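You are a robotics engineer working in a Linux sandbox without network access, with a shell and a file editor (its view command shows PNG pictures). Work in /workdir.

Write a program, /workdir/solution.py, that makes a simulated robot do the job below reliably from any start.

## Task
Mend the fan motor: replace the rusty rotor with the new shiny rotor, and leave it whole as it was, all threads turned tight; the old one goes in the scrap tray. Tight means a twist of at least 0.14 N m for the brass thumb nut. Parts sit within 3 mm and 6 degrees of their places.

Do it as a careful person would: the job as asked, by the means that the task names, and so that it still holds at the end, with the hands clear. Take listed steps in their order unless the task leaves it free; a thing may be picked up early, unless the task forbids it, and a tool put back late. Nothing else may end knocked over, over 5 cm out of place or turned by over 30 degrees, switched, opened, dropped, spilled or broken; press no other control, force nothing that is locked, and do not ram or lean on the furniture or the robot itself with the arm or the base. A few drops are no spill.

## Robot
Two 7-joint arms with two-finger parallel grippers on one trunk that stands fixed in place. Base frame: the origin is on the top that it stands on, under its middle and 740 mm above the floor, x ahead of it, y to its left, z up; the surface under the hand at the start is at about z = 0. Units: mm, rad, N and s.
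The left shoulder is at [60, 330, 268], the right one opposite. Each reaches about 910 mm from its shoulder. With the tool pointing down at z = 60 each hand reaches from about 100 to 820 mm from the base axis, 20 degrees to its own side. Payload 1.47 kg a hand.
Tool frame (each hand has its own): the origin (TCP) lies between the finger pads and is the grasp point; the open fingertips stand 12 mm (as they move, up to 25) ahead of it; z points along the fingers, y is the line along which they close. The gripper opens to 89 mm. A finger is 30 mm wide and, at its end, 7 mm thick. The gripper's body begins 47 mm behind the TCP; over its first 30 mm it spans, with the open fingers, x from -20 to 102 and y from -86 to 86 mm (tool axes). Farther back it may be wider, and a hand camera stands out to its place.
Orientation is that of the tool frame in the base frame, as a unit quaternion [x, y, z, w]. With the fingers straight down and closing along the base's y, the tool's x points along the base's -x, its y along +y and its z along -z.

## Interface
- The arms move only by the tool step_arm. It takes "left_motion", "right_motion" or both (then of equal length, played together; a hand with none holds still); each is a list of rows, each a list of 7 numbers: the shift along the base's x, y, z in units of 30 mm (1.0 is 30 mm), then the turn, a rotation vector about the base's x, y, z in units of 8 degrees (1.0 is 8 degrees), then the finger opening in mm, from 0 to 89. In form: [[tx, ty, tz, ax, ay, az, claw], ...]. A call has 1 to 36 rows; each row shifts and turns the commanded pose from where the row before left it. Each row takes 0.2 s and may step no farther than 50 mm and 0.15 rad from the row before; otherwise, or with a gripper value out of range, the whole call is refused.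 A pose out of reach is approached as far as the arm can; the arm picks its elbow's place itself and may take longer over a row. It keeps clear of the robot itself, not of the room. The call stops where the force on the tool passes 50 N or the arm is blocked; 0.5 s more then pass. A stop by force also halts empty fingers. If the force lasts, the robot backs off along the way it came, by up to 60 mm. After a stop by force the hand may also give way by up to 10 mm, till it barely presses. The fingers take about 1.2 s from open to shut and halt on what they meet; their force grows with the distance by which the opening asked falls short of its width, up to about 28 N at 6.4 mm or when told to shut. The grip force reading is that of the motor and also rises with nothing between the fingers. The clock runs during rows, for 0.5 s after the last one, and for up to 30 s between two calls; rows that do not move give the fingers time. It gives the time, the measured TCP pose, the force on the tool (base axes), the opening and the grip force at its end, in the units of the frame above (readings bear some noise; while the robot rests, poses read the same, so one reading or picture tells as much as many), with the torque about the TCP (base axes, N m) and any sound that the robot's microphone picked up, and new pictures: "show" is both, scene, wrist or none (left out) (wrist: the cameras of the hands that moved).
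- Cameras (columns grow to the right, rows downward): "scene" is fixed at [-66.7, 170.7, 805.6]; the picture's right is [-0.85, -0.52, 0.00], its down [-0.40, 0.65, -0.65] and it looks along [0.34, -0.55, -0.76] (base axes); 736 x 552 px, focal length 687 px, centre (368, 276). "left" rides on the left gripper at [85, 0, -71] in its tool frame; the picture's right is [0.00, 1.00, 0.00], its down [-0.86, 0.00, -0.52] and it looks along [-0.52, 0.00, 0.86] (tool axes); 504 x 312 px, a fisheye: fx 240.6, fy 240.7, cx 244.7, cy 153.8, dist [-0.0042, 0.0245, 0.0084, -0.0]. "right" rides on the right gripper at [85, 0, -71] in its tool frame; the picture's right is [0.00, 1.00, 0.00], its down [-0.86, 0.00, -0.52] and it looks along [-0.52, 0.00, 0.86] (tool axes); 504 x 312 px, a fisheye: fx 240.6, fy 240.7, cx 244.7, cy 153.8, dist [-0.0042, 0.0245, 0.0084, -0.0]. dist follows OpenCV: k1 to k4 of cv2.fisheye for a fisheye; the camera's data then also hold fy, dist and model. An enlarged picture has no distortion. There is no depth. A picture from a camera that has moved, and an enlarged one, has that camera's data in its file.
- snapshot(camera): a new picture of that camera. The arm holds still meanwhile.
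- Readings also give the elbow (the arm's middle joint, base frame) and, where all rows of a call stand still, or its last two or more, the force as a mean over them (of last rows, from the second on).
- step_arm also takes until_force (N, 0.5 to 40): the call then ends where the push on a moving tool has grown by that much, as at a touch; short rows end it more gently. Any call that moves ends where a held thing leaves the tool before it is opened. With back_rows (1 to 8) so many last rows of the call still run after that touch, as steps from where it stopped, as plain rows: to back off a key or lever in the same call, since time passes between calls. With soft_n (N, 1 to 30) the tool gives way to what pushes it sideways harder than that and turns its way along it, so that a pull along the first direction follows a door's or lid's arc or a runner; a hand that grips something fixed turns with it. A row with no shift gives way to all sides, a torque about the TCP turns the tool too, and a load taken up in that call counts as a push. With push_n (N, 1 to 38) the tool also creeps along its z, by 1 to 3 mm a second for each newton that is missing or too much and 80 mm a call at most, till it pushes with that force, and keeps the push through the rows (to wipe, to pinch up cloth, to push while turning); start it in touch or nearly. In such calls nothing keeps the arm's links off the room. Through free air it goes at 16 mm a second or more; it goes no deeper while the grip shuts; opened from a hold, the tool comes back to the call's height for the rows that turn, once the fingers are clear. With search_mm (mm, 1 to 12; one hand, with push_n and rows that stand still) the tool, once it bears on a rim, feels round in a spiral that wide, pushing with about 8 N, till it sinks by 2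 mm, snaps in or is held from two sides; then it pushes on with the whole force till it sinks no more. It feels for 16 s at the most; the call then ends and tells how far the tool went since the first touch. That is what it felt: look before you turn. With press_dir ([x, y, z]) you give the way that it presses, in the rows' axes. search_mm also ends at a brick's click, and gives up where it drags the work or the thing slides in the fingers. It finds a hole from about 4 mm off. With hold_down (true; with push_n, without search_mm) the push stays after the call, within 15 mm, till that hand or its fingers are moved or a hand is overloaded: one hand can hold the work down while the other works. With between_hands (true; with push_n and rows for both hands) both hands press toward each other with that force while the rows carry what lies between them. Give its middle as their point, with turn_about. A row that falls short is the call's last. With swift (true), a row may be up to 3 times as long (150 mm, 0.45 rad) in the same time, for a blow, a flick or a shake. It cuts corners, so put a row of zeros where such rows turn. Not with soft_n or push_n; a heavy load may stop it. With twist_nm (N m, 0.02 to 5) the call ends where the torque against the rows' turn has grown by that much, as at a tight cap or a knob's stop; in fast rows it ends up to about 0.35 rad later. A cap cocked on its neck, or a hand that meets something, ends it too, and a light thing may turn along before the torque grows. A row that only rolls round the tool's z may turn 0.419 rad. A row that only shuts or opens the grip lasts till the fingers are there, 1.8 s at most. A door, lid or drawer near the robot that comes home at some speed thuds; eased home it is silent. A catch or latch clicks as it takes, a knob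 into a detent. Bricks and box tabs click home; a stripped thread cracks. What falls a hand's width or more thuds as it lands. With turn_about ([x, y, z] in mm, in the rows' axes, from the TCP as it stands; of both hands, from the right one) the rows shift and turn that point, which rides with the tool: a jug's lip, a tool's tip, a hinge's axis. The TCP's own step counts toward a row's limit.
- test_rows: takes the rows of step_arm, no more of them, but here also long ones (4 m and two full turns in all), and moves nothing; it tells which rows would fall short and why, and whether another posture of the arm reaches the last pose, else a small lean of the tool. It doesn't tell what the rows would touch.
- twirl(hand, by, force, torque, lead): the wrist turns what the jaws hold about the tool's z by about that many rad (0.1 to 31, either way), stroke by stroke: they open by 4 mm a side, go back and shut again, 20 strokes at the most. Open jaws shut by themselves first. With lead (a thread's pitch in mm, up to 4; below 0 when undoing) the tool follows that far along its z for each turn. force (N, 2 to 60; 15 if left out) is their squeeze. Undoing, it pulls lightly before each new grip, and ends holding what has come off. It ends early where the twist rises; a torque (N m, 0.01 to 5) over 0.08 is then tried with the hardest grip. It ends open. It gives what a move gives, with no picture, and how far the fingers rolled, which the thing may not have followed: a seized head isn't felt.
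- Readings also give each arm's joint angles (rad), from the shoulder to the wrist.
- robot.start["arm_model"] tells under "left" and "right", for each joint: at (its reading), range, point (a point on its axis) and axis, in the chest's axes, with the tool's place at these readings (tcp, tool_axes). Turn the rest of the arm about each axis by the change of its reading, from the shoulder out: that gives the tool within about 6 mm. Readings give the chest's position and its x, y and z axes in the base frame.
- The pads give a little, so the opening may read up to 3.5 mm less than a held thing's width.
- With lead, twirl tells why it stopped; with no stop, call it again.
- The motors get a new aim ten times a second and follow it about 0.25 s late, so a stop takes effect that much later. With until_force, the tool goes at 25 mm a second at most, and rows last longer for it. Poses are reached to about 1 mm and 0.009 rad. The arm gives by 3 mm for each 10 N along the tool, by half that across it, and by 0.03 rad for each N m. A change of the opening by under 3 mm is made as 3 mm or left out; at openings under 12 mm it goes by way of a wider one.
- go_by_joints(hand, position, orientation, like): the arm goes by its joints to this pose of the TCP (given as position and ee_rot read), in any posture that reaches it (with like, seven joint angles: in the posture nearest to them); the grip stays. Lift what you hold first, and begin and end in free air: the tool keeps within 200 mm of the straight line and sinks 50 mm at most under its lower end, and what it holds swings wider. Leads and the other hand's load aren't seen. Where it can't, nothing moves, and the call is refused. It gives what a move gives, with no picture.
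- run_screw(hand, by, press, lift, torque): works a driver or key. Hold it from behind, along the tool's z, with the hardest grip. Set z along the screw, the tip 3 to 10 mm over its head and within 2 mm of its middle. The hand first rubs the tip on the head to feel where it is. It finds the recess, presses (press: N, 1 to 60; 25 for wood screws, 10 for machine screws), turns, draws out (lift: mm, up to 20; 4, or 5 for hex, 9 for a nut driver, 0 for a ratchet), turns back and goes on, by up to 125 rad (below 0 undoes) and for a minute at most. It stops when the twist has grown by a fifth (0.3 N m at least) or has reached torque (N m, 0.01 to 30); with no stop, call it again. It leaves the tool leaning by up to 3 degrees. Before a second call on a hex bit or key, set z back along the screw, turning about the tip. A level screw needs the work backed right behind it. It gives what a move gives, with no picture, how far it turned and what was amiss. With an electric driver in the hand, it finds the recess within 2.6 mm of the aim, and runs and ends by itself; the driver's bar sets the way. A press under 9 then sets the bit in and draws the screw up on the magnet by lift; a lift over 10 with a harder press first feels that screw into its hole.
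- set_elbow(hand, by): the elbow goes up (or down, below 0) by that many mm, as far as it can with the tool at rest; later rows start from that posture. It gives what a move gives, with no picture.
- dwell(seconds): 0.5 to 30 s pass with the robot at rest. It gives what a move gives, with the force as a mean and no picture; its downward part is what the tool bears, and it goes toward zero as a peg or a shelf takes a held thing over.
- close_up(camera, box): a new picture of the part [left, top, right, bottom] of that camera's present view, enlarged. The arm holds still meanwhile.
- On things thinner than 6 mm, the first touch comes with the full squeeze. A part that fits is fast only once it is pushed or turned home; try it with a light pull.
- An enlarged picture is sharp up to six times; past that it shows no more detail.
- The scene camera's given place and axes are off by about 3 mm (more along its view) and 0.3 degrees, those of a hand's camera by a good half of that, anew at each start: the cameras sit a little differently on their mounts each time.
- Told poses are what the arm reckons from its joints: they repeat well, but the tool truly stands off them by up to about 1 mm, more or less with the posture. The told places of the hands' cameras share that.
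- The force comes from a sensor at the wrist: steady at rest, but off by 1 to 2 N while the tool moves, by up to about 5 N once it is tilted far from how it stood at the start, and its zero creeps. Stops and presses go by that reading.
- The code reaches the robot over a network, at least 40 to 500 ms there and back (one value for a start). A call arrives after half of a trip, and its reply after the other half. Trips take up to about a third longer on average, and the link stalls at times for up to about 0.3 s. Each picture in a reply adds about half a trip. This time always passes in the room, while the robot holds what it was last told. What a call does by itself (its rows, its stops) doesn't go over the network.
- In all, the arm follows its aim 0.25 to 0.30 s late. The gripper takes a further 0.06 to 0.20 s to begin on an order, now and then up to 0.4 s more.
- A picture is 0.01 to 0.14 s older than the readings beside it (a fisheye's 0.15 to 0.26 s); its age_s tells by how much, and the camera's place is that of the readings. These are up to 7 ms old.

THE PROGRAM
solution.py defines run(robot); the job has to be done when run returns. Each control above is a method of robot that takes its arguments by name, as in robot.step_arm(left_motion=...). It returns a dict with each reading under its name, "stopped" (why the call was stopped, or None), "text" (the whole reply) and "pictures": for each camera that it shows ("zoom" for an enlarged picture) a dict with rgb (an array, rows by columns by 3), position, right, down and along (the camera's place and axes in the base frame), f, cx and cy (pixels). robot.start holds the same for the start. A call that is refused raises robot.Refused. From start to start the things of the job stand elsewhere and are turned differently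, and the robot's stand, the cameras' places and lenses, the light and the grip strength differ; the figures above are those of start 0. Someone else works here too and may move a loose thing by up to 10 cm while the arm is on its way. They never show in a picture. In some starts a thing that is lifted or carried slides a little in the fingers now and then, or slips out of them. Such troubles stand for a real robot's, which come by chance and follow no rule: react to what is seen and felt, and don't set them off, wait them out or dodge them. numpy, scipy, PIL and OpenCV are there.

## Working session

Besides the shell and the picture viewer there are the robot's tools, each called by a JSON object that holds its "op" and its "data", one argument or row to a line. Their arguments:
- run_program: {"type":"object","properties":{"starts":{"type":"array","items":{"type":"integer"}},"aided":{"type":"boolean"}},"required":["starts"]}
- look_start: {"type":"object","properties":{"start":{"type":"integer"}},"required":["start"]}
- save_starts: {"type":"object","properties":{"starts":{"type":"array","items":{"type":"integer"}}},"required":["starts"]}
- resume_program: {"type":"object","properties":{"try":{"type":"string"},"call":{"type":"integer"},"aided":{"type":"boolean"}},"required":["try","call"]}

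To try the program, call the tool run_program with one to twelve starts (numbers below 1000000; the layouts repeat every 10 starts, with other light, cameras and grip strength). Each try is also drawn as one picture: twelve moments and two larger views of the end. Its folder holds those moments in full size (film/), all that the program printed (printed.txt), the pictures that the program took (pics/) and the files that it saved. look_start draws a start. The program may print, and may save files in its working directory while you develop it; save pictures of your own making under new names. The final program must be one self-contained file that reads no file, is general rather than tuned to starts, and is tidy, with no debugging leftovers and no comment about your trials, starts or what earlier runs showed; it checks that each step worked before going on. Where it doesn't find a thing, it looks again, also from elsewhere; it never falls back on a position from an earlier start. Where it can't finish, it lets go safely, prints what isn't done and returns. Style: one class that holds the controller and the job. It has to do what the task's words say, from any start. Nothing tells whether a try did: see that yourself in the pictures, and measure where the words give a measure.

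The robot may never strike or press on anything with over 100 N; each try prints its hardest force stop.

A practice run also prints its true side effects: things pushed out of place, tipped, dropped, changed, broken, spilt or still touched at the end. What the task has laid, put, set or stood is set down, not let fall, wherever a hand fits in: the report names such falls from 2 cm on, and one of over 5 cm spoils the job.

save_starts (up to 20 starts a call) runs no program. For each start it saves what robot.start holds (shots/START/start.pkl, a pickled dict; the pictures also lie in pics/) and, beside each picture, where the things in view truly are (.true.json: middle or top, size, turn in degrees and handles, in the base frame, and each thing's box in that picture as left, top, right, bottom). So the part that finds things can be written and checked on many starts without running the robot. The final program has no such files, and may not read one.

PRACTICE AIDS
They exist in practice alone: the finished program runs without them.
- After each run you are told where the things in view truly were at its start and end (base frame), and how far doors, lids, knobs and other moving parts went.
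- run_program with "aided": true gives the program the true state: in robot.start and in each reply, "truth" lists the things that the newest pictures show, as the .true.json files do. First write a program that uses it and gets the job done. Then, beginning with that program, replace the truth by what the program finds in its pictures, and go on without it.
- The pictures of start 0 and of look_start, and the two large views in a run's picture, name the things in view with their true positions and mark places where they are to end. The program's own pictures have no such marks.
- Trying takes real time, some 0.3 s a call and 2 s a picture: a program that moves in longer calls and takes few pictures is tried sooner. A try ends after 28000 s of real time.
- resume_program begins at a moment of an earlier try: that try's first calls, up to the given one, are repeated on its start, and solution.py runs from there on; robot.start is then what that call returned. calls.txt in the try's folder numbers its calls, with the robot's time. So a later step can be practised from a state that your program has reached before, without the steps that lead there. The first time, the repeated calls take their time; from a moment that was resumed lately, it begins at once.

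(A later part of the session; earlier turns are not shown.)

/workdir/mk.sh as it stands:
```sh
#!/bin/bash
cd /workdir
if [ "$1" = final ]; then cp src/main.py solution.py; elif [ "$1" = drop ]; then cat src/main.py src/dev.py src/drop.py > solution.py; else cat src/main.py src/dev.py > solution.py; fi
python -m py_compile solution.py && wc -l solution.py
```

```bash
cd /workdir && sed -n 480,930p src/main.py
```

```text
                         rotvec_of(spin @ np.transpose(model['tool_axes']) @ rot.T), 0.01 * angles[2]]

        low, high = np.transpose(model['range'])
        outward = self.outward(place)
        guess = [np.radians(outward), -0.3, 0, 2.2, 0, 1.3, np.radians(wrap(outward - yaw_of(rot)))]
        return least_squares(miss, np.clip(guess, low + 0.03, high - 0.03), bounds=(low + 0.02, high - 0.02)).x

    def nearest_to(self, place):
        """The place nearest to this one that arm and wall allow for a hand that is high up and points down."""
        if self.wall:
            place = place + self.wall[1][:, 1] * max(self.HAND_RADIUS - self.off_wall(place), 0)
        radius = apart(place, self.shoulder())
        return place + yawed(self.outward(place))[:, 0] * (np.clip(radius, *self.ARM_RANGE) - radius)

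    def swing(self, place):
        """Goes by the joints to a place, or as near as it can, and ends with the camera outward."""
        place = self.nearest_to(place)
        rot = pointing_down(self.outward(place))
        try:
            self.note(self.robot.go_by_joints(
                hand=self.hand, position=place.tolist(), orientation=Rotation.from_matrix(rot).as_quat().tolist(),
                like=self.posture(place, rot).tolist()))
        except self.robot.Refused:
            self.roll_to(self.outward(self.aim[0]))
            self.move(place, rot, pace=30)

    def route(self, start, end):
        """Places to swing through, so that the hand does not sweep out over what stands behind the work."""
        ends, shoulder = np.array([start, end]), self.shoulder()
        radius = max(apart(ends.mean(0), shoulder), 230)
        if apart(ends, shoulder).mean() < radius + 35:
            return [end]
        via = shoulder + radius * yawed(self.outward(ends.mean(0)))[:, 0]
        return self.route(start, via) + self.route(via, end)

    def travel(self, place, height=TRAVEL_HEIGHT):
        """Goes high over a place."""
        self.rise(min(height, self.TRAVEL_HEIGHT))
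        for stop in self.route(self.aim[0], place) if height <= self.TRAVEL_HEIGHT else [place]:
            self.swing(at_height(stop, height))

    def park(self, hand, aside=0):
        """Puts a hand high up before its shoulder; an elbow that stands far out is drawn in first."""
        self.use(hand)
        if abs(self.reading('elbow')[1]) > abs(self.shoulder()[1]) + 70:
            self.note(self.robot.set_elbow(hand=hand, by=120))
        self.travel(self.shoulder() + [300, aside, 0], 420)

    # ---- looking

    def come_to_rest(self):
        """Pictures are older than the readings, so they are true only once the arm has stood a while."""
        if not self.steady:
            self.note(self.robot.dwell(seconds=0.5), self.aim)
            self.steady = True

    def snapshot(self):
        self.come_to_rest()
        return make_view(self.robot.snapshot(camera=self.hand)['pictures'][self.hand], self.mount)

    def look(self, point, size):
        """An enlarged picture of a region of this size about the point."""
        self.come_to_rest()
        start, (here, facing) = self.robot.start, self.pose()
        start_rot = Rotation.from_quat(start[f'{self.hand}_ee_rot']).as_matrix()
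        point = start[f'{self.hand}_position'] + start_rot @ facing.T @ (point - here)
        view = make_view(start['pictures'][self.hand], self.mount)
        limit = np.array(view.rgb.shape[1::-1])
        half = np.clip(size / 2 * view.cam['f'] / np.linalg.norm(point - view.eye), 42, limit[1] / 2)
        middle = np.clip(project(view, point), half, limit - half)
        corners = [int(round(c)) for c in (*(middle - half), *(middle + half))]
        return make_view(self.robot.close_up(camera=self.hand, box=corners)['pictures']['zoom'], self.mount)

    def find_flat(self, view, shape, centre, reach, period, least):
        """The pose of a large thing on the table, or None."""
        place, rot, score = search(view, shape, at_height(centre, 0), reach, 4, np.arange(0, period, 4))
        return fit([view], shape, place, rot, (8, 8, 0, 0, 0, 0.1), 8)[:2] if score > least else None

    def follow(self, name, shape, pose, size, period, least):
        """Goes over a large thing and measures its pose anew, wherever nearby it has got to."""
        place, rot = pose
        for aside in ((0, 0, 0), (0, 0, 0), (40, 60, 0), (0, 0, 0), (40, -60, 0), (0, 0, 0)):
            self.travel(place + aside)
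            if not any(aside):
                found = fit([self.look(place, size)], shape, place, rot, (4, 4, 0, 0, 0, 0.05), 6)
                if found[3] > least and apart(found[0], place) < 8:
                    return found[:2]
                least = max(least - 0.08, 0.45)
            found = self.find_flat(self.snapshot(), shape, place, 150, period, 0.55)
            if found:
                place, rot = found[0], yawed(yaw_of(rot) + wrap(yaw_of(found[1]) - yaw_of(rot), period))
        raise RuntimeError(f'the {name} is not to be seen')

    def visit_motor(self):
        self.motor = self.follow('motor', PLATE, self.motor, 210, 180, 0.55)

    def visit_rest(self):
        before, self.rest = self.rest, self.follow('parts rest', REST, self.rest, 300, 90, 0.55)
        for part in self.loose_parts():
            if outside(before, REST_HALF, part.place) < 0:
                part.place = self.rest[0] + self.rest[1] @ before[1].T @ (part.place - before[0])

    def visit_tray(self):
        self.tray = self.follow('scrap tray', TRAY, self.tray, 260, 180, 0.7)

    def seat_of(self, part):
        """Where the part belongs in the motor as it now stands."""
        return self.motor[0] + self.motor[1] @ part.seat[0], self.motor[1] @ part.seat[1]

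    def remember_seat(self, part):
        if not part.handled:
            part.seat = self.motor[1].T @ (part.place - self.motor[0]), self.motor[1].T @ part.rot

    def survey(self):
        """Finds motor, rest, tray and wall from both hands, and gives the job to the hand nearer the motor."""
        views = {}
        for hand in ('left', 'right'):
            self.park(hand)
        for hand in ('left', 'right'):
            self.use(hand)
            views[hand] = self.snapshot()
        place = best_of(search(view, PLATE, np.array([240.0, 0, 0]), (160, 600), 4, np.arange(0, 180, 4))
                        for view in views.values())[0]
        working, idle = sorted(views, key=lambda hand: apart(self.shoulder(hand), place))
        self.use(working)
        view = views[working]
        for aside in (0, 100, 200, None):
            middle = at_height((240, place[1]), 0)
            self.motor = self.motor or self.find_flat(view, PLATE, middle, (160, 450), 180, 0.55)
            self.rest = self.rest or self.find_flat(view, REST, middle, (160, 450), 90, 0.7)
            self.tray = self.tray or self.find_flat(view, TRAY, middle, (160, 450), 180, 0.7)
            if self.motor and self.rest and self.tray:
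                break
            if aside is None:
                raise RuntimeError('motor, parts rest and tray are not all to be seen')
            self.travel(self.shoulder() * [1, 1 - aside / 330, 0] + [260, 0, 0], 450)
            view = self.snapshot()
        self.travel(self.shoulder() + [420, 0, 0], 420)
        self.clutter = KDTree(clutter([*views.values(), self.snapshot()], (320, self.motor[0][1]), (340, 760)))
        beyond = at_height((300, self.tray[0][1] - 400), 0)
        self.wall = search(views['right'], WALL_SEAM, beyond, (0, 250), 4, np.arange(-12, 12, 0.5))[:2]
        side = np.sign(self.shoulder(idle)[1])
        if side * self.rest[0][1] > 40:
            self.park(idle, self.rest[0][1])
        self.use(working)

    def calibrate(self):
        """Measures the camera's mount and the motor together, from three headings."""
        for _ in range(3):
            place, rot = self.motor
            self.travel(place, 230)
            views = []
            for twist in (0, -75, 75):
                self.roll_to(self.outward(place) + twist)
                views.append(self.look(at_height(place, 70), 210))
            near = yaw_of(rot) + np.arange(-12, 13, 2)
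            guesses = [search(view, MOTOR, place, 25, 1.5, near) for view in views]
            place, rot = np.mean([guess[0] for guess in guesses], 0), guesses[0][1]
            place, rot, mount, share = fit(views, MOTOR, place, rot, (3, 3, 0, 0, 0, 0.05), 4,
                                           (2, 2, 2.5, 0.005, 0.005, 0.005))
            if share > 0.6:
                break
            self.visit_motor()
        else:
            raise RuntimeError('the motor is not recognised')
        self.motor, self.mount = (place, rot), mount
        for nut, x in zip(self.nuts, (STUD_OFFSET, -STUD_OFFSET)):
            nut.seat = np.array([x, 0, NUT_SEAT]), np.eye(3)
        for part, z in ((self.cover, COVER_SEAT), (self.spacer, SPACER_SEAT)):
            part.seat = z * UP, np.eye(3)

    def study_rest(self):
        """Finds the shiny rotor and the two sockets, which stand in corners of the rest."""
        for twist in (0, 60, -60):
            self.visit_rest()
            place, rot = self.rest
            self.roll_to(self.outward(place) + twist)
            view = self.look(at_height(place, 40), 260)
            corners = [place + rot @ [x, y, 0] for x in (-SOCKET_OFFSET, SOCKET_OFFSET)
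                       for y in (-SOCKET_OFFSET, SOCKET_OFFSET)]
            full = best_of(search(view, ROTOR, corner + SOCKET_SEAT * UP, 8, 1.5) for corner in corners)
            empty = best_of(search(view, SOCKET, corner, 6, 1) for corner in corners if apart(corner, full[0]) > 20)
            if full[2] > 0.5:
                self.new_rotor.place, self.new_rotor.in_motor = full[0], False
                self.sockets = [rot.T @ (at_height(found[0], SOCKET_SEAT) - place) for found in (full, empty)]
                return
        raise RuntimeError('the shiny rotor is not to be seen')

    def plan_spots(self):
        """Keeps a spot free for each part that comes off, clear of other things and of the table behind them."""
        seen, feet = self.clutter.data, [(0, 0, 0), self.shoulder('left'), self.shoulder('right')]
        seen = seen[(apart(seen, self.motor[0]) > 120) & (outside(self.tray, TRAY_HALF, seen) > 35)
                    & (outside(self.rest, REST_HALF, seen) > 15) & (apart(seen[:, None], feet).min(1) > 100)]
        self.clutter = KDTree(np.vstack([seen, *(seen[seen[:, 0] > 340] + [behind, 0, 0] for behind in (48, 96))]))
        self.visit_tray()
        for part in (self.cover, self.spacer, *self.nuts):
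            self.choose_spot(part)

    # ---- room for the parts and the hand

    def loose_parts(self, besides=None):
        return [part for part in self.parts if not (part.in_motor or part is besides or part is self.held)]

    def loose_discs(self, besides):
        """The loose parts as upright cylinders: place, radius, top."""
        return [(part.place + x * part.rot[:, 0], radius, part.place[2] + top) for part in self.loose_parts(besides)
                for x, radius, _, top in (part.discs[:1] if part.tilt else part.discs)]

    def motor_top(self):
        return at_height(self.motor[0], NUT_SEAT if self.cover.in_motor else COVER_SEAT + 1)

    def socket_places(self):
        return [self.rest[0] + self.rest[1] @ socket for socket in self.sockets]

    def floor_at(self, places):
        floors = [((socket, self.rest[1]), 5, SOCKET_SEAT) for socket in self.socket_places()]
        floors += [(self.rest, REST_HALF, REST_TOP), (self.motor, PLATE_HALF, PLATE_TOP),
                   (self.tray, TRAY_HALF, TRAY_FLOOR)]
        return np.max([top * (outside(pose, half, places) < 0) for pose, half, top in floors], 0)

    def off_wall(self, places):
        return (places - self.wall[0]) @ self.wall[1][:, 1]

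    def off_clutter(self, places):
        return self.clutter.query(places * [1, 1, 0])[0]

    def leeway(self, places):
        """How far places on the table lie inside the area where the hand works freely."""
        own, other = apart(places, self.shoulder()), apart(places, self.shoulder() * [1, -1, 1])
        return np.min([np.maximum(own - 215, -60), self.ARM_RANGE[1] - own, other - 245, apart(places, (0, 0)) - 115,
                       places[..., 0] - 70, 500 - places[..., 0], self.off_wall(places) - self.HAND_RADIUS], 0)

    def obstacles(self, part):
        """What the part has to keep clear of, as upright cylinders: x, y, radius, top."""
        motor, rot = self.motor
        things = [(motor, 40, self.motor_top()[2] - 3), *self.TRUNK]
        things += [(motor, 8, SHAFT_TOP) for rotor in self.rotors if rotor.in_motor]
        things += [(motor + x * rot[:, 0], 11, NUT_SEAT + 15) for x in (-STUD_OFFSET, STUD_OFFSET)]
        things += [(self.shoulder(hand), *size) for hand, size in product(('left', 'right'), self.ARM_FOOT)]
        things += [(socket, 14, 30) for socket in self.socket_places()]
        things += [(self.wall[0] - 5000 * self.wall[1][:, 1], 5030, 900), *self.loose_discs(part)]
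        if part.in_motor or part is self.held and not part.stray:
            things += [(other.spot, other.radius, other.spot[2] + other.discs[0][3]) for other in self.parts
                       if other is not part and other.spot is not None and not other.handled]
        return np.array([[place[0], place[1], radius, top] for place, radius, top in things])

    def hidden(self, part, eye, places):
        """Tells at which of these places something that stands around would hide the part from the eye."""
        things, places = self.obstacles(part), places[..., None, :] + 5 * UP
        ray = eye - places
        nearest = np.sum((things[:, :2] - places[..., :2]) * ray[..., :2], -1) / (apart(eye, places) ** 2 + 1)
        over = np.minimum((things[:, 3] - places[..., 2]) / ray[..., 2], 1)
        gaps = apart(places + np.clip(nearest, 0, over)[..., None] * ray, things) - things[:, 2]
        return np.any((over > 0) & (gaps < 2), -1)

    def room_round(self, part, points):
        """The least level gap between these points and whatever, other than the part, reaches up to them."""
        things = self.obstacles(part)
        tops = np.r_[things[:, 3] + 3, PLATE_TOP, REST_TOP]
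        gaps = np.c_[apart(points[:, None], things) - things[:, 2], outside(self.motor, PLATE_HALF, points),
                     outside(self.rest, REST_HALF, points)]
        beyond_rim = outside(self.tray, TRAY_HALF, points[points[:, 2] < TRAY_RIM + 3])
        rim = max(beyond_rim.min(initial=np.inf), -beyond_rim.max(initial=-np.inf) - 3)
        receding = np.clip(points[:, 0] - 250, 0, LEAFLET_SLANT * points[:, 2])
        strange = self.off_clutter(points - np.outer(receding, (1, 0, 0)))
        return min(gaps[points[:, 2:] < tops].min(), rim, strange.min() - 20 * np.mean(strange < 5) ** 0.5)

    def best_grip(self, part, grips, wanted, least, shifts=(0,)):
        """Of the untried grips (place, turn, opening) in reach, the first with the wanted room, or the roomiest."""
        grips = [grip for grip in grips if not any(
            apart(grip[0], tcp) < 8 and angle_between(grip[1], facing) < 20 for tcp, facing in self.blocked)]
        hands = [tcp + hand_points(opening) @ facing.T for tcp, facing, opening in grips]
        rooms = np.array([min(wanted, *(self.room_round(part, hand + shift) for shift in shifts)) for hand in hands])
        return next((grips[k] for k in np.argsort(-rooms, kind='stable')
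                     if rooms[k] > least and self.can_get_to(*grips[k][:2])), None)

    def upright_grip(self, part, place, least):
        """A grip from straight above at the part as it would stand at this place, or None."""
        facings = [pointing_down(self.outward(place) + twist) for twist in self.TWISTS]
        return self.best_grip(part, [(place + part.grip * UP, facing, part.opening) for facing in facings], 14, least)

    def free_spots(self, part):
        """Places on the rest or the table that have room all round and are well in reach, best first."""
        grid = level_grid((280, round(self.motor[0][1], -1), 0), (20, 70), 10).reshape(-1, 3)
        grid = grid[(apart(grid, self.rest[0]) < 430) | (apart(grid, self.tray[0]) < 260)]
        edge, leeway = outside(self.rest, REST_HALF, grid), self.leeway(grid)
        radius = max(part.radius, part.height / 2 - 15 if part.tilt else 0)
        room = np.min([outside(self.motor, PLATE_HALF, grid), outside(self.tray, TRAY_HALF, grid),
                       np.where(edge < 0, 10 - edge + radius - part.discs[0][1], edge),
                       self.off_clutter(grid) + radius - 60,
                       *(apart(grid, thing) - thing[2] for thing in self.obstacles(part))], 0) - radius
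        shows_well = (edge < 0) & (part.shape is not NUT)
        merit = np.minimum(leeway, 80) + np.minimum(room, 40) + 40 * shows_well - 0.1 * apart(grid, self.rest[0])
        if part.spot is not None:
            merit += 200 * (apart(grid, part.spot) < 5)
        grid[:, 2] = self.floor_at(grid)
        usable = (leeway > 5) & (room > 20) & (grid[:, 0] > 120 * part.stray)
        return grid[usable][np.argsort(-merit[usable])]

    def choose_spot(self, part):
        """Settles where the part is to wait, and gives the grip at it there."""
        for place in self.free_spots(part)[::4]:
            if grip := self.upright_grip(part, place, 12):
                part.spot = place
                return grip
        raise RuntimeError(f'there is no room to put the {part.name} down')

    # ---- handling

    def sight(self, part, reach):
        """Measures the part's pose from near by; tells whether it is there."""
        view = self.look(part.place + part.shape[:, 2].mean() * UP, 2 * part.radius + 2 * reach + 20)
        is_cover = part is self.cover
        yaws = yaw_of(part.rot) + (np.arange(-90, 90, 3) if is_cover else np.zeros(1))
        place, rot, score = search(view, part.shape, part.place, reach, 0.8, yaws)
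        place, rot, _, share = fit([view], part.shape, place, rot, (2, 2, 0, 0, 0, 0.05 * is_cover), 2)
        if score < (0.7 if part in self.rotors else 0.4) or share < 0.35 or score + share < 0.95:
            return False
        part.place, part.rot = place, rot
        return True

    def sight_stray(self, part, reach, least):
        """Seeks the part in each of its tilts; tells whether it is there. The motor can pass for a pale part."""
        size, outward = max(part.height, 2 * part.radius), self.outward(part.place)
        view = self.look(part.place + part.radius * UP, 1.5 * size + 2 * reach + 20)
        ray, hidden = part.place - view.eye, partial(self.hidden, part, view.eye)
        ways = [(tilt, outward + twist) for tilt in part.tilts
                for twist in np.arange(0, 360, min(400 / size, 10) if tilt % 180 else 360)]
        place, _, score, tilt, yaw = best_of(
            (*search(view, outline(part, *way, ray), part.place, reach, 0.35 + size / 80, ruled_out=hidden), *way)
            for way in ways)
        if score < least + 0.14 * (part.colour in (WHITE, STEEL) and apart(place, self.motor[0]) < 60):
            return False
        floor = self.floor_at(place) if place[2] < TRAY_RIM else place[2]
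        part.place = at_height(place + ray * (floor - place[2]) / ray[2], floor)
        part.rot, part.tilt, part.stray = yawed(yaw), tilt, True
        return True

    def candidates(self, part):
        """Yields the places that may hold a loose part: where it was last, then what a look round shows."""
        def ruled_out(places):
            return np.any([self.leeway(places) < -85, self.off_clutter(places) < 6, self.hidden(part, view.eye, places),
                           *(apart(places, place) < 15 for place in tried)], 0)

        yield part.place
        self.visit_rest()
        yield part.place
        last, tried = at_height(part.place, 5), []
        if part is self.cover:
            shape, step, yaws = COVER, 1.5, yaw_of(part.rot) + np.arange(-90, 90, 4)
        elif part in self.rotors:
            shape, step, yaws = outline(part, 90, 0, UP), 2.5, range(0, 360, 4)
        else:
            shape, step, yaws = ring(0.9 * part.radius + 1, part.radius, part.colour), part.radius / 4, (0,)
        around = np.array([(x, self.motor[0][1] + y, 5) for y in range(-600, 601, 150) for x in (170, 320)])
        around = around[(self.leeway(around) > -75) & (self.off_clutter(around) > 25)]
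        perches = [self.motor_top()] if part.tilts else []
        for lookout in (last, *perches, *sorted(around, key=partial(apart, last))):
            self.travel(lookout)
            view, on_motor = self.look(lookout, 400), lookout[2] > TRAY_RIM
            for _ in range(3):
                place, part.rot, score = search(view, shape, lookout, 36 if on_motor else 150, step, yaws, ruled_out)
                if score < (0.55 if part is self.spacer else 0.42):
                    break
                yield place if on_motor else at_height(place, self.floor_at(place))
                tried.append(place)

    def locate(self, part):
        """Brings the hand over a loose part, wherever it has got to; tells whether it was found."""
        for place in self.candidates(part):
            part.place, part.tilt = place, 0
            self.travel(place)
            if not part.stray and self.sight(part, 12) or part.tilts and self.sight_stray(part, 22, 0.68):
                return True
        return False

    def close_on(self, part, grip=None):
        """Lowers the open fingers round the part and shuts them; tells whether they hold it."""
        tcp, facing, opening = grip or (part.place + part.grip * UP, pointing_down(yaw_of(self.aim[1])), part.opening)
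        self.claw = opening
        self.reach(at_height(tcp, self.aim[0][2]), facing)
        if self.move(tcp, until_force=4) and not (grip and self.aim[0][2] < tcp[2] + 1.3 * part.radius):
            self.blocked.append((tcp, facing))
            return False
        self.play([self.claw_row(0), self.row()])
        if not self.gripping(part):
            self.play([self.claw_row(opening)])
            self.blocked.append((tcp, facing))
            return False
        here, facing = self.pose()
        self.held, self.hold = part, (facing.T @ (part.place - here) * [1, 0, 1], facing.T @ part.rot)
        part.handled = True
        return True

    def release(self):
        part, self.held = self.held, None
        here, facing = self.pose()
        part.place, part.rot = here + facing @ self.hold[0], yawed(yaw_of(facing @ self.hold[1]))
        self.play([self.claw_row(float(self.reading('opening')) + part.opening - part.width), self.row()])

    def lift(self, distance):
        """Draws the held part straight up, and fails if it sticks."""
        part, height = self.held, self.aim[0][2] + distance
        for _ in range(3):
            if not self.move(at_height(self.aim[0], height), until_force=9):
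                return
        self.release()
        raise RuntimeError(f'the {part.name} sticks')

    def feel_shaft(self):
        """How far over its seat the rotor in the motor stands, by a touch with shut fingers; None if there is none."""
        seated, self.claw = at_height(self.seat_of(self.cover)[0], SHAFT_TOP + self.FINGERS), self.new_rotor.opening
        self.reach(seated + 30 * UP)
        self.play([self.claw_row(0)])
        touched, height = self.feel_down(seated[2] - 8, 3), self.aim[0][2] - seated[2]
        self.reach(seated + 30 * UP)
        return height if touched else None

    def take_from_motor(self, part):
        """Draws a part off the motor's axis, if it is there; one that fell back may stand higher than its seat."""
        raised = 0
        for attempt in range(3):
            self.visit_motor()
            if part.handled and part in self.rotors and (raised := self.feel_shaft()) is None:
                return
            part.place, part.rot = self.seat_of(part)
            part.place[2] += raised
            self.claw = part.opening
            self.reach(at_height(part.place, self.LOOK_HEIGHT + raised))
            if part not in self.rotors and not self.sight(part, 4) and not attempt:
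                continue
            self.remember_seat(part)
            if self.close_on(part):
                return self.lift(part.entry + 5)
            if part.handled:
                raised += self.aim[0][2] - part.place[2] - part.grip + 3

    def try_to_take(self, part):
        """Takes a part that has been located; one that has toppled or is hemmed in is only set right."""
        if part.stray and part in self.rotors:
            return self.rescue_rotor(part)
        part.tilt %= 180    # which way up it stands shows only from near by
        if grip := self.upright_grip(part, part.place, 0 if part.bore else -22):
            tcp, facing, self.claw = grip
            self.roll_to(yaw_of(facing))
            self.reach(at_height(tcp, self.LOOK_HEIGHT), facing)
            if self.move(part.place + (part.height + 40 + 15 * part.stray) * UP, until_force=5):
                return self.blocked.append((tcp, facing))
            if part.stray and self.sight_stray(part, 6, 0.6):
                part.stray = part.tilt > 0 or part.place[2] not in (0, REST_TOP)
        if part.stray or part.bore and not grip:
```

```bash
cd /workdir && sed -n 930,1390p src/main.py
```

```text
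        if part.stray or part.bore and not grip:
            self.rescue(part)
        elif grip and self.sight(part, 5) and self.close_on(part):
            self.lift(25)

    def make_room(self, part, place):
        """Finds the other loose parts round a place anew; a free hand takes away a larger one that is in the way."""
        for other in self.loose_parts(part):
            if other not in self.rotors and apart(other.place, place) < 200 and self.locate(other):
                if not self.held and other.radius > part.radius and apart(other.place, place) < other.radius + 15:
                    self.take_off(other)

    def pick_up(self, part):
        """Takes a part from the rest or the table."""
        for _ in range(14):
            if not self.locate(part):
                raise RuntimeError(f'the {part.name} is not to be seen')
            hindrances = len(self.blocked)
            self.try_to_take(part)
            if self.held:
                return
            if len(self.blocked) > hindrances:
                self.make_room(part, part.place)
        raise RuntimeError(f'the {part.name} cannot be picked up')

    def take_out(self, part):
        """Gets the part into the hand if it is in the motor."""
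        if part.in_motor:
            (self.unscrew if part.shape is NUT else self.take_from_motor)(part)
            part.in_motor, part.place = False, at_height(part.place, PLATE_TOP)
            part.stray = part.bore > 0 and not self.held

    def put_aside(self, part):
        """Sets the held part down: a rotor in a socket, any other on a free spot."""
        for _ in range(3):
            if part in self.rotors or outside(self.rest, REST_HALF, part.spot) < part.radius + 110:
                self.visit_rest()
            if part in self.rotors:
                socket = self.socket_places()[self.rotors.index(part)]
                if self.insert(part, socket, (-8, 15)):
                    part.place = socket
                    return
                continue
            tcp, facing, _ = self.choose_spot(part)
            self.travel(tcp)
            self.roll_to(yaw_of(facing))
            self.reach(tcp + 45 * UP, facing, pace=35)
            if self.feel_down(tcp[2] - 15, 2.5) and self.pose()[0][2] < tcp[2] + 12:
                self.release()
                part.place[2] = part.spot[2]
                return self.rise(self.TRAVEL_HEIGHT)
            self.clutter = KDTree([*self.clutter.data, at_height(tcp, 0)])
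            self.make_room(part, tcp)
        raise RuntimeError(f'the {part.name} cannot be set down')

    def take_off(self, part):
        self.take_out(part)
        if not self.held:
            self.pick_up(part)
        self.put_aside(part)

    def sight_in_hand(self):
        """Measures how the held part is turned; gives how far it seems to have slid between the fingers."""
        part, (here, facing) = self.held, self.pose()
        part.place = gripped = here + facing @ self.hold[0]
        part.rot = yawed(yaw_of(facing @ self.hold[1]))
        self.sight(part, 6)
        self.hold = self.hold[0], facing.T @ part.rot
        return apart(part.place, gripped)

    def allow_for_slide(self):
        """Measures how far down between the fingers the held rotor now hangs."""
        here, facing = self.pose()
        foot = here + facing @ self.hold[0]
        view = self.look(foot + ROTOR_CORE * UP, 90)
        place, _, score = best_of(search(view, ROTOR, foot - slide * UP, 2.4, 0.8) for slide in range(0, 36, 2))
        if score > 0.45:
            self.hold[0][2] += max(foot[2] - place[2] - 4, 0)

    def square_cover(self, clear):
        """Turns the held cover so that its ears are over the studs, at this height of the hand or above it."""
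        self.sight_in_hand()
        error, depth = wrap(yaw_of(self.seat_of(self.cover)[1] @ self.cover.rot.T), 60), clear - self.aim[0][2]
        if abs(error) > (3 if depth > 10 else 1):
            self.lift(max(depth, 0))
            self.play(self.roll_rows(error))

    def insert(self, part, seat, depths):
        """Lowers the held part toward a seat and lets go if it bears within depths over it; tells whether it did."""
        if part.shape is NUT and self.sight_in_hand() > 2:
            return False
        if part is self.new_rotor:
            self.allow_for_slide()
        heading = yaw_of(self.seat_of(part)[1] @ self.hold[1].T) if part is self.cover else self.outward(seat)
        facing = pointing_down(heading)
        tcp, short = seat - facing @ self.hold[0], np.inf
        self.roll_to(heading)
        self.reach(at_height(tcp, self.TRAVEL_HEIGHT - 5), facing)
        self.reach(tcp + (part.entry + 15) * UP)
        for width in (3, 3, 0) if part.shape is NUT else (3, 4, 6, 0):
            if part is self.cover:
                self.square_cover(tcp[2] + 18)
            self.feel_down(tcp[2] + depths[0] - 3, 4)
            short, before = self.pose()[0][2] - tcp[2], short
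            if depths[0] < short < depths[1] and apart(self.pose()[0], tcp) < (4.5 if part.shape is NUT else 9):
                self.release()
                self.move(at_height(self.aim[0], self.LOOK_HEIGHT), pace=20)
                return True
            if short < depths[1] or not width:
                break
            if short > before - 1:
                self.lift(2)
                self.move(at_height(tcp, self.aim[0][2]), facing, until_force=6)
            self.play([self.row()] * 2, push_n=4, search_mm=width)
            self.move(self.aim[0] + 0.5 * UP)
        self.lift(part.entry + 15 - short)
        return False

    def is_seated(self, part):
        """Checks a part that is in the motor: the rotor by its height, the cover by its ears."""
        if part is self.new_rotor:
            raised = self.feel_shaft()
            return raised is not None and abs(raised) < 3
        if part is self.cover:
            place, rot = part.place, part.rot = self.seat_of(part)
            return self.sight(part, 4) and apart(part.place, place) < 2.5 and abs(yaw_of(part.rot @ rot.T)) < 4
        return True

    def put_on(self, part):
        """Sets a part into its seat; a nut only onto the start of its thread."""
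        for _ in range(5):
            if part.in_motor:
                self.take_off(part)
            self.pick_up(part)
            for _ in range(2):
                self.visit_motor()
                part.in_motor = self.insert(part, self.seat_of(part)[0], (2.5, 6.2) if part.shape is NUT else (-8, 8))
                if part.in_motor:
                    break
            else:
                self.put_aside(part)
            if part.in_motor and self.is_seated(part):
                return
        raise RuntimeError(f'the {part.name} does not go on')

    # ---- parts that have fallen

    def recover(self):
        """Frees the fingers after a slip, and notes where to look for the part first."""
        part, self.held, (here, facing) = self.held, None, self.pose()
        self.play([self.claw_row(part.opening), self.row()])
        self.straighten()
        part.place, part.rot = at_height(here, self.floor_at(here)), yawed(yaw_of(facing @ self.hold[1]))
        part.in_motor = apart(here, self.seat_of(part)[0]) < 40
        part.tilt, part.stray = 0, part.bore > 0 and not part.in_motor

    def straighten(self):
        """Takes the hand up, and out of any lean."""
        self.rise(self.TRAVEL_HEIGHT)
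        self.move(self.aim[0], pointing_down(yaw_of(self.aim[1])))

    def hover(self, tcp, facing, opening):
        """Brings the hand from above to a little over a grip."""
        self.claw = 0 if self.held else opening
        self.travel(tcp)
        self.roll_to(yaw_of(facing))
        self.reach(self.aim[0], facing)
        self.move(tcp + 45 * UP, until_force=8)

    def stray_grip(self, part, twists, alongs=(0,), leans=LEANS, banks=(0,)):
        """A grip at a stray part: twisted against it, at a place along it, banked about its axis; or None."""
        depth, axis, grips = min(part.radius - 2, 12), part.rot[:, 0], []
        for bank, along, twist, (lean, x) in product(banks, alongs, twists, leans):
            facing = pointing_down(yaw_of(part.rot) + twist, lean)
            ahead = self.FINGERS + (depth - 15 * abs(facing[2, 0]) - x * facing[2, 0]) / facing[2, 2]
            facing = turn(axis * np.radians(bank)) @ facing
            grips.append((part.place + part.radius * UP + along * axis - facing @ (x, 0, ahead), facing,
                          part.opening if along else max(part.opening, 2.7 * part.radius)))
        return self.best_grip(part, grips, 2, -3)

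    def lowest_tip(self, facing):
        """The point of the shut fingers that touches first from above, in the tool's frame."""
        return [*np.clip(-10 * facing[2, :2], -1, 1) * (12, 4), self.FINGERS]

    def drag_free(self, part):
        """Drags a part that is hemmed in toward the open, under the tips of the shut fingers."""
        outward, top = self.outward(part.place), part.place + (2 * part.radius if part.tilt else part.height) * UP
        ways, spots = [yawed(outward + twist)[:, 0] for twist in range(0, 360, 15)], self.free_spots(part)
        way = max(ways, key=lambda way: self.room_round(part, part.place + [8 * way + UP])
                  - apart(spots, part.place + 8 * way).min(initial=1000))
        tips = [np.zeros(3), *(np.radians(lean) * axis for lean, axis in product((20, 40), ways[::3]))]
        facings = [turn(tip) @ pointing_down(outward + twist) for tip, twist in product(tips, self.TWISTS)
                   if twist % 30 == 0]
        grips = [(top + off * way - facing @ self.lowest_tip(facing), facing, 0)
                 for off, facing in product((-4, 4, 12), facings)]
        if part.place[2] < TRAY_RIM and (grip := self.best_grip(part, grips, 2, -4, (0, 35 * way))):
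            self.hover(*grip)
            if self.feel_down(grip[0][2] - 6, 2) and self.aim[0][2] < grip[0][2] + 7:
                self.play([self.row(-1.5 * UP)] + [self.row(3.5 * way)] * 10, until_force=12)
            self.blocked.append(grip[:2])

    def rescue(self, part):
        """Brings a stray nut or spacer a step nearer to standing upright in the open."""
        part.stray = True
        if grip := self.stray_grip(part, (0, 180, *sorted(range(-165, 180, 15), key=lambda twist: twist % 90))):
            self.hover(*grip)
        if grip and self.close_on(part, grip):
            toward = np.cos(np.radians(yaw_of(grip[1]) - yaw_of(part.rot)))
            top_rises = part.tilt == 180 or (abs(toward) if part is self.spacer else toward) > 0.95
            self.lay_down(part, min(lean_of(grip[1]) + part.tilt * top_rises, 66))
        else:
            self.straighten()
            self.drag_free(part)
        self.straighten()

    def rescue_rotor(self, rotor):
        """Lays a stray rotor down level; from there the shiny one is taken by its shaft and stood on its foot."""
        level = rotor is self.new_rotor and rotor.spot is not None and apart(rotor.place, rotor.spot) < 20
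        raising = level and self.stray_grip(rotor, [0], [50], self.LEANS[1:2])
        if grip := raising or self.stray_grip(rotor, (0, 180), (0, 50, 70), self.LEANS[:3], (0, 15, -15, 30, -30)):
            self.hover(*grip)
        if not (grip and self.close_on(rotor, grip)):
            self.straighten()
            self.drag_free(rotor)
        elif raising:
            rotor.tilt, rotor.spot = 0, None
            self.lay_down(rotor, 65, rotor.radius - ROTOR_CORE)
            rotor.stray = False
        else:
            self.lay_down(rotor, lean_of(grip[1]), rotor.height / 2 - ROTOR_CORE)
            rotor.spot = rotor.place
        self.straighten()

    def lay_down(self, part, lean, along=0):
        """Lets the held part down with the hand leaned: the rusty rotor in the tray, any other on a free spot.

        The point that lies this far along the part from its thickest disc comes over the spot.
        """
        thickest = self.hold[0] + part.radius * self.hold[1][:, 2]
        point, opening = thickest + along * self.hold[1][:, 0], int(self.reading('opening')) + 15
        self.lift(25)
        self.straighten()
        if part is self.old_rotor:
            plans = [(at_height(self.tray[0], TRAY_FLOOR), pointing_down(yaw_of(self.tray[1]) + twist, tip))
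                     for tip, twist in product((lean, 0), (0, 180, 45, -45, 135, -135))]
        else:
            plans = [(spot, pointing_down(self.outward(spot) + side * twist, lean))
                     for spot, twist, side in product(self.free_spots(part)[::5], (90, 110, 70, 130, 50), (1, -1))]
        grips = [(spot + part.radius * UP - facing @ point, facing, opening) for spot, facing in plans]
        if not (grip := self.best_grip(part, grips, 10, -15)):
            raise RuntimeError(f'there is no room to lay the {part.name} down')
        self.hover(*grip)
        self.feel_down(grip[0][2] - 6, 2.5)
        self.release()
        place = grip[0] + grip[1] @ thickest
        part.place = at_height(place, self.floor_at(place))

    # ---- the nuts

    def stroke_range(self, nut):
        """How far the hand can roll to either side at the nut."""
        tcp, middle = nut.place + nut.grip * UP, self.outward(nut.place)
        for half in (140, 120, 100, 80, 60):
            if self.in_reach(*((tcp, pointing_down(middle + twist)) for twist in (0, -half, 0, half))):
                return half
        raise RuntimeError(f'the hand cannot turn at the {nut.name}')

    def grip_on_stud(self, nut, height, way):
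        """Grips a nut that sits this high over its seat, ready to turn it that way; gives the stroke, or 0."""
        nut.place = on_stud = self.seat_of(nut)[0] + height * UP
        self.claw = nut.opening
        self.reach(at_height(on_stud, self.LOOK_HEIGHT), pointing_down(self.outward(on_stud)), pace=25)
        half = self.stroke_range(nut)
        if not self.sight(nut, 4):
            return 0
        if nut.handled and apart(nut.place, on_stud) > 1.5:
            nut.place = on_stud
        self.remember_seat(nut)
        self.roll_to(self.outward(nut.place) - way * half)
        self.tare()
        return 2 * way * half * self.close_on(nut)

    def stroke(self, nut, degrees, **guards):
        """Turns the nut, leading it along its thread; tells whether the turn was stopped."""
        lead = self.PITCH * degrees / 360 + np.sign(degrees) * self.PRELOAD
        self.held = nut
        return self.play([self.claw_row(0), self.row(lead * UP), *self.roll_rows(degrees), self.row()], **guards)

    def regrip(self, nut, twist):
        """Lets go of the nut, gives way to the side that it pushed to, and rolls to this twist of the wrist."""
        side_force = at_height(self.load(), 0)
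        if np.linalg.norm(side_force) > 4:
            nut.place = nut.place + 0.2 * side_force
        self.held, shift = None, nut.place + nut.grip * UP - self.aim[0]
        self.play([self.claw_row(nut.opening - 2), self.row(shift), *self.roll_rows(twist - self.twist())])
        self.tare()

    def unscrew(self, nut):
        """Turns a nut till it no longer holds the hand down, and lifts it off, if it is on its stud."""
        for _ in range(3):
            self.visit_motor()
            degrees = self.grip_on_stud(nut, 3 * nut.handled, 1)
            if degrees:
                break
        else:
            return
        for _ in range(int(11 * 360 / degrees)):
            self.stroke(nut, degrees)
            nut.place = nut.place + self.PITCH * degrees / 360 * UP
            start = self.aim[0]
            if self.load()[2] > -1.6 and not self.move(start + 14 * UP, pace=3, until_force=5):
                return
            if self.aim[0][2] > start[2] + 1.2:
                return self.lift(12)
            self.regrip(nut, -degrees / 2)
        raise RuntimeError(f'the {nut.name} does not come off')

    def run_down(self, nut):
        """Turns a nut down from the start of its thread; tells whether it went all the way and is tight."""
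        degrees, turns = self.grip_on_stud(nut, nut.place[2] - NUT_SEAT, -1), 0
        for _ in range(int(13 * 360 / -degrees) if degrees else 0):
            stopped = self.stroke(nut, degrees, twist_nm=0.12)
            gain = (-degrees / 2 - self.twist()) / 360
            turns += gain
            nut.place[2] = max(nut.place[2] - self.PITCH * gain, NUT_SEAT + 1)
            if stopped and turns > 4 and self.tighten(nut):
                return True
            self.regrip(nut, -degrees / 2)
        return False

    def tighten(self, nut):
        """Turns a seated nut on in small steps; tells whether it took well over the twist asked for."""
        self.regrip(nut, 45)
        self.play([self.claw_row(0), self.row()])
        twists = [0]
        while len(twists) < 20 and sorted(twists)[-2:][0] < 1.6 * self.TIGHT:
            self.play(self.roll_rows(-4), twist_nm=0.35)
            twists.append(self.load()[5])
        self.play([self.claw_row(nut.opening), self.row()])
        return sorted(twists)[-2] > 1.3 * self.TIGHT

    def screw_on(self, nut):
        for _ in range(3):
            self.put_on(nut)
            tight = self.run_down(nut)
            self.move(at_height(self.aim[0], self.LOOK_HEIGHT), pace=20)
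            if tight:
                return
        raise RuntimeError(f'the {nut.name} does not get tight')

    # ---- the rusty rotor

    def stand_in_tray(self, rotor):
        """Sets the foot of the held rotor down at one end of the tray, a little aslant; gives the way that it leans."""
        place, rot = self.tray
        plans = [(sign * rot[:, 0], yaw_of(rot) + flip) for sign in (1, -1) for flip in (0, 180)]
        for way, heading in sorted(plans, key=lambda plan: abs(wrap(plan[1] - self.outward(place)))):
            facing = turn(np.cross(UP, way) * np.radians(10)) @ pointing_down(heading)
            start, end = place - 60 * way + TRAY_FLOOR * UP - rotor.grip * facing[:, 2], place + 55 * way + 45 * UP
            path = [at_height(start, 200), start, end, at_height(end, 200)]
            if self.in_reach((self.aim[0], pointing_down(heading)), *((point, facing) for point in path)):
                self.roll_to(heading)
                self.reach(path[0], facing, pace=20)
                self.reach(start + 45 * UP, pace=25)
                if not self.feel_down(start[2] - 20, 1.5) or self.aim[0][2] > start[2] + 36:
                    raise RuntimeError('the floor of the tray is not where it should be')
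                return way
        raise RuntimeError('the tray is out of reach')

    def lean_over(self, way):
        """Leads the top of the standing rotor down an arc, so that it pivots in the pads till it lies on its core."""
        length, lean = self.aim[0][2] - TRAY_FLOOR - 7, np.radians(np.arange(4, 81, 4))
        sin, cos = np.sin(lean), np.cos(lean)
        path = (np.outer(length * sin - np.interp(lean, (1, 1.4), (0, 12)), way)
                + np.outer(np.maximum(length * cos + 4 * sin, (length - 21) * cos + 22 * sin), UP))
        path += self.aim[0] - path[0]
        for _ in range(6):
            ahead = path[np.argmin(np.linalg.norm(path - self.aim[0], axis=1)) + 1:]
            if not self.play([self.row(shift) for shift in np.diff([self.aim[0], *ahead], axis=0)], until_force=12):
                return
            path += 3 * way + UP

    def shows_in_tray(self, rotor):
        """Tells whether the rusty rotor is to be seen in the tray."""
        self.visit_tray()
        for twist in (0, 60, -60):
            self.roll_to(self.outward(self.tray[0]) + twist)
            place, _, score = search(self.look(self.tray[0], 220), LYING_ROTOR, self.tray[0], 80, 2, range(0, 180, 10))
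            if score > 0.35 and outside(self.tray, TRAY_HALF, place) < 0:
                rotor.place, rotor.tilt = place, 90
                return True
        return False

    def scrap(self, rotor):
        """Lays the rotor in the tray, from the motor or from wherever it has fallen."""
        rotor.seat = self.new_rotor.seat = at_height(self.cover.seat[0], ROTOR_SEAT), np.eye(3)
        self.take_out(rotor)
        for _ in range(12):
            if self.held:
                self.visit_tray()
                self.lean_over(self.stand_in_tray(rotor))
                self.release()
                self.move(at_height(self.aim[0], 200), pace=25)
                rotor.spot = rotor.place = at_height(self.tray[0], TRAY_FLOOR)
            laid = rotor.spot is not None
            if self.shows_in_tray(rotor) and laid:
                return
            if not self.locate(rotor):
                break
            if laid and outside(self.tray, TRAY_HALF, rotor.place) < 0:
                return
            self.try_to_take(rotor)
        if not self.shows_in_tray(rotor):
            raise RuntimeError(f'the {rotor.name} does not get into the tray')

    # ---- the whole job

    def persist(self, step, part):
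        """Runs a step, and takes it up again whenever the part slips out of the fingers."""
        for _ in range(8):
            try:
                return step(part)
            except InterruptedError as slip:
                print(slip)
                self.recover()
        raise RuntimeError(f'the {part.name} keeps slipping out of the fingers')

    def let_go(self):
        """Sets down what the hand still holds, where it is if it can go nowhere else, and takes the hand away."""
        with suppress(*self.troubles):
            if self.held and not self.held.stray:
                self.put_aside(self.held)
        with suppress(*self.troubles):
            if self.held:
                self.feel_down(self.FINGERS + 2, 3)
                self.release()
        self.held = None
        self.play([self.claw_row(max(self.claw, self.cover.opening)), self.row()])
        self.rise(self.TRAVEL_HEIGHT)

    def run(self):
        steps = [('take off', self.take_off, part) for part in (*self.nuts, self.cover, self.spacer)]
        steps += [('scrap', self.scrap, self.old_rotor)]
        steps += [('fit', self.put_on, part) for part in (self.new_rotor, self.spacer, self.cover)]
        steps += [('screw on', self.screw_on, nut) for nut in reversed(self.nuts)]
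        try:
            self.survey()
            self.calibrate()
            self.study_rest()
            self.plan_spots()
            while steps:
                self.persist(*steps[0][1:])
                del steps[0]
        except self.troubles as trouble:
            print(f'Stopped: {trouble}. Not done:', ', '.join(f'{verb} the {part.name}' for verb, _, part in steps))
        self.let_go()


def run(robot):
    FanMotorJob(robot).run()
```

```bash
cd /workdir && ./mk.sh dev && cp src/main.py src/main_v11.py && cat src/dev.py | head -80 && cat ev.sh
```

```text
1493 solution.py


# ======================= development wrapper (never in the final file) =======================
import functools, traceback, time as _time, pickle as _pickle
np.set_printoptions(precision=2, suppress=True, linewidth=250)
_LOG = open('log.txt', 'w', buffering=1)
def _w(*a): print(*a, file=_LOG)
def _f(x):
    if isinstance(x, SimpleNamespace): return getattr(x, 'name', 'view')
    if isinstance(x, np.ndarray):
        if x.shape == (3, 3): return 'yaw%.1f/tilt%.1f' % (yaw_of(x), np.degrees(np.arccos(min(1, abs(x[2, 2])))))
        return str(x) if x.size < 8 else 'arr%d' % len(x)
    if isinstance(x, (tuple, list)): return '(' + ' '.join(_f(v) for v in x) + ')' if len(x) < 8 else 'list%d' % len(x)
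    if isinstance(x, (float, np.floating)): return '%.2f' % x
    return str(x)[:40]
class _Proxy:
    def __init__(s, robot):
        s.r = robot; s.start = robot.start; s.Refused = robot.Refused; s.n = 0; s.truth = {}; s.job = None; s.t0 = _time.time()
        s.note_truth(robot.start)
    def note_truth(s, r):
        seen = {}
        for t in r.get('truth') or []:
            if 'centre' in t and t['name'] not in ('blue work t-shirt',):
                seen.setdefault(t['name'], []).append((*[int(v) for v in t['centre']], int(t.get('yaw', 0)), t.get('tilt')))
        for k, v in seen.items():
            if not set(v) <= set(s.truth.get(k, [])):
                _w('        T', k, ' '.join(str(x).replace(' ', '') for x in v)); s.truth[k] = v
    def __getattr__(s, name):
        def call(**kw):
            try: r = getattr(s.r, name)(**kw)
            except s.Refused as e:
                _w('      REFUSED', name, str(e)[:300]); raise
            s.n += 1; h = s.job.hand
            extra = {k: v for k, v in kw.items() if k in ('until_force', 'twist_nm', 'push_n', 'search_mm', 'box', 'by')}
            rows = kw.get(h + '_motion')
            if name == 'test_rows': _w('   %3d test' % s.n, r['text'][:160].replace('\n', ' '))
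            elif name == 'dwell': pass
            elif name in ('snapshot', 'close_up'): _w('   %3d' % s.n, name, kw.get('box', ''))
            else:
                R = Rotation.from_quat(r[h + '_ee_rot']).as_matrix()
                txt = [l for l in r['text'].split('\n') if not l.startswith(('left_', 'right_', 'chest', 't:', 'stops so far', 'truth')) and l.strip() and 'joints allow' not in l]
                _w('   %3d %s%s t%.1f r%.0f' % (s.n, name[:4], len(rows) if rows else '', r['t'], _time.time() - s.t0), np.array(r[h + '_position']), _f(R), 'F', np.array(r[h + '_contact_force']), 'T', np.array(r[h + '_ft_torque']), 'op', r[h + '_opening'], r[h + '_grip_force'], 'q3 %.2f' % r[h + '_joint angles'][2], extra or '', ' | '.join(txt)[:330])
            s.note_truth(r)
            return r
        return call
def _trace(fn, name, skip=0, enter=False):
    @functools.wraps(fn)
    def g(*a, **k):
        if enter: _w('==', name, *[_f(x) for x in a[skip:]])
        out = fn(*a, **k)
        if out is not None: _w('      ->', name, *([] if enter else [_f(x) for x in a[skip:][:3]]), '=>', _f(out))
        return out
    return g
_search0 = search; _search1 = _trace(search, 'search', 1)
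import sys as _sys
def search(*a, **k): return (_search0 if _sys._getframe(1).f_code.co_name == '<genexpr>' else _search1)(*a, **k)
_best0 = best_of
def best_of(ms):
    ms = list(ms); b = _best0(ms)
    _w('      -> best', _f(b), {t: round(max(m[2] for m in ms if m[3] == t), 2) for t in {m[3] for m in ms}} if len(b) > 3 else '')
    return b
fit = _trace(fit, 'fit', 1)
for _n in ('drag_free sight_stray rescue stray_grip lay_down rescue_rotor stand_in_socket shows_in_tray try_to_take take_out hover feel_shaft sight_in_hand square_cover is_seated stand_in_tray lean_over let_go visit_tray locate fetch insert put_on run_down take_off cover_is_on plan_spots grip_on_stud allow_for_slide make_room upright_grip survey calibrate study_rest choose_spot sight close_on release take_from_motor pick_up put_aside check_in_hand lower_into put_in_motor stroke_range unscrew screw_on tighten scrap visit_motor visit_rest recover'.split()):
    if hasattr(FanMotorJob, _n): setattr(FanMotorJob, _n, _trace(getattr(FanMotorJob, _n), _n, 1, True))
_note = FanMotorJob.note
def _note2(self, reply, aim=None):
    try: _note(self, reply, aim)
    finally:
        if aim is not None: _E.write('%d %s\n' % (self.robot.n, ' '.join('%.2f' % v for v in (*(self.pose()[0] - aim[0]), *np.degrees(rotvec_of(self.pose()[1] @ aim[1].T))))))
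        if self.held is not None and self.hold is not None:
            here, facing = self.pose(); p = here + facing @ self.hold[0]
            key = {'nut': 'brass thumb nut', 'cover': 'motor end cover', 'spacer': 'nylon spacer'}.get(self.held.name.split()[-1], self.held.name)
            ts = [t for t in reply.get('truth') or [] if t['name'] == key and 'centre' in t]
            if ts:
                t = min(ts, key=lambda t: np.linalg.norm(np.array(t['centre']) - p))
                _H.write('%d %s %s tilt %s\n' % (self.robot.n, self.held.name, np.round(facing.T @ (np.array(t['centre']) - p) + [0, 0, self.held.height / 2], 1), t.get('tilt')))
FanMotorJob.note = _note2
_E = open('err.txt', 'w', buffering=1); _H = open('hold.txt', 'w', buffering=1)
import copy as _copy
_STATES = {}; _RESUME = None
#!/bin/bash
# ev.sh rundir : compact list of notable events
python - "$1" <<'P'
import sys,re
n=0; out=[]
for l in open(f'runs/{sys.argv[1]}/log.txt'):
    w=l.split()
    if not w: continue
    if w[0].isdigit(): n=int(w[0])
    if w[0]=='==' and w[1] in('sight','insert','close_on','recover','tighten','grip_on_stud'): cur={w[1]:' '.join(w[2:5])[:18]}; last={**globals().get('last',{}),**cur}
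    if w[0]=='==' and w[1]=='recover': out.append(f'{n}:SLIP {last["recover"]}')
    if w[0]=='->' and w[-1]=='False': out.append(f'{n}:{w[1]}-({last.get(w[1],"").split("(")[0].strip()})')
    if 'search_mm' in l: out.append(f'{n}:spiral')
    if 'REFUSED' in l: out.append(f'{n}:REFUSED')
    if 'heard' in l: out.append(f'{n}:'+re.search(r'heard: \w+',l).group(0))
    if 'out of reach' in l and ' test ' not in l: out.append(f'{n}:short')
prev=None
for l in open(f'runs/{sys.argv[1]}/hold.txt'):
    m=re.match(r'(\d+) (.*) \[(.*)\] tilt (\w+)',l); v=[float(x) for x in m[3].split()]
    big=(abs(v[0])>2.2 or abs(v[1])>2.2 or abs(v[2])>2.5 or int(m[4])>3) and max(map(abs,v))<30 and 'rusty' not in m[2]
    if big and prev!=m[2]: out.append(f'{m[1]}:HOLD {m[2]} {v} t{m[4]}')
    prev=m[2] if big else None
print(sys.argv[1],' | '.join(sorted(out,key=lambda s:int(s.split(':')[0]))))
P
```

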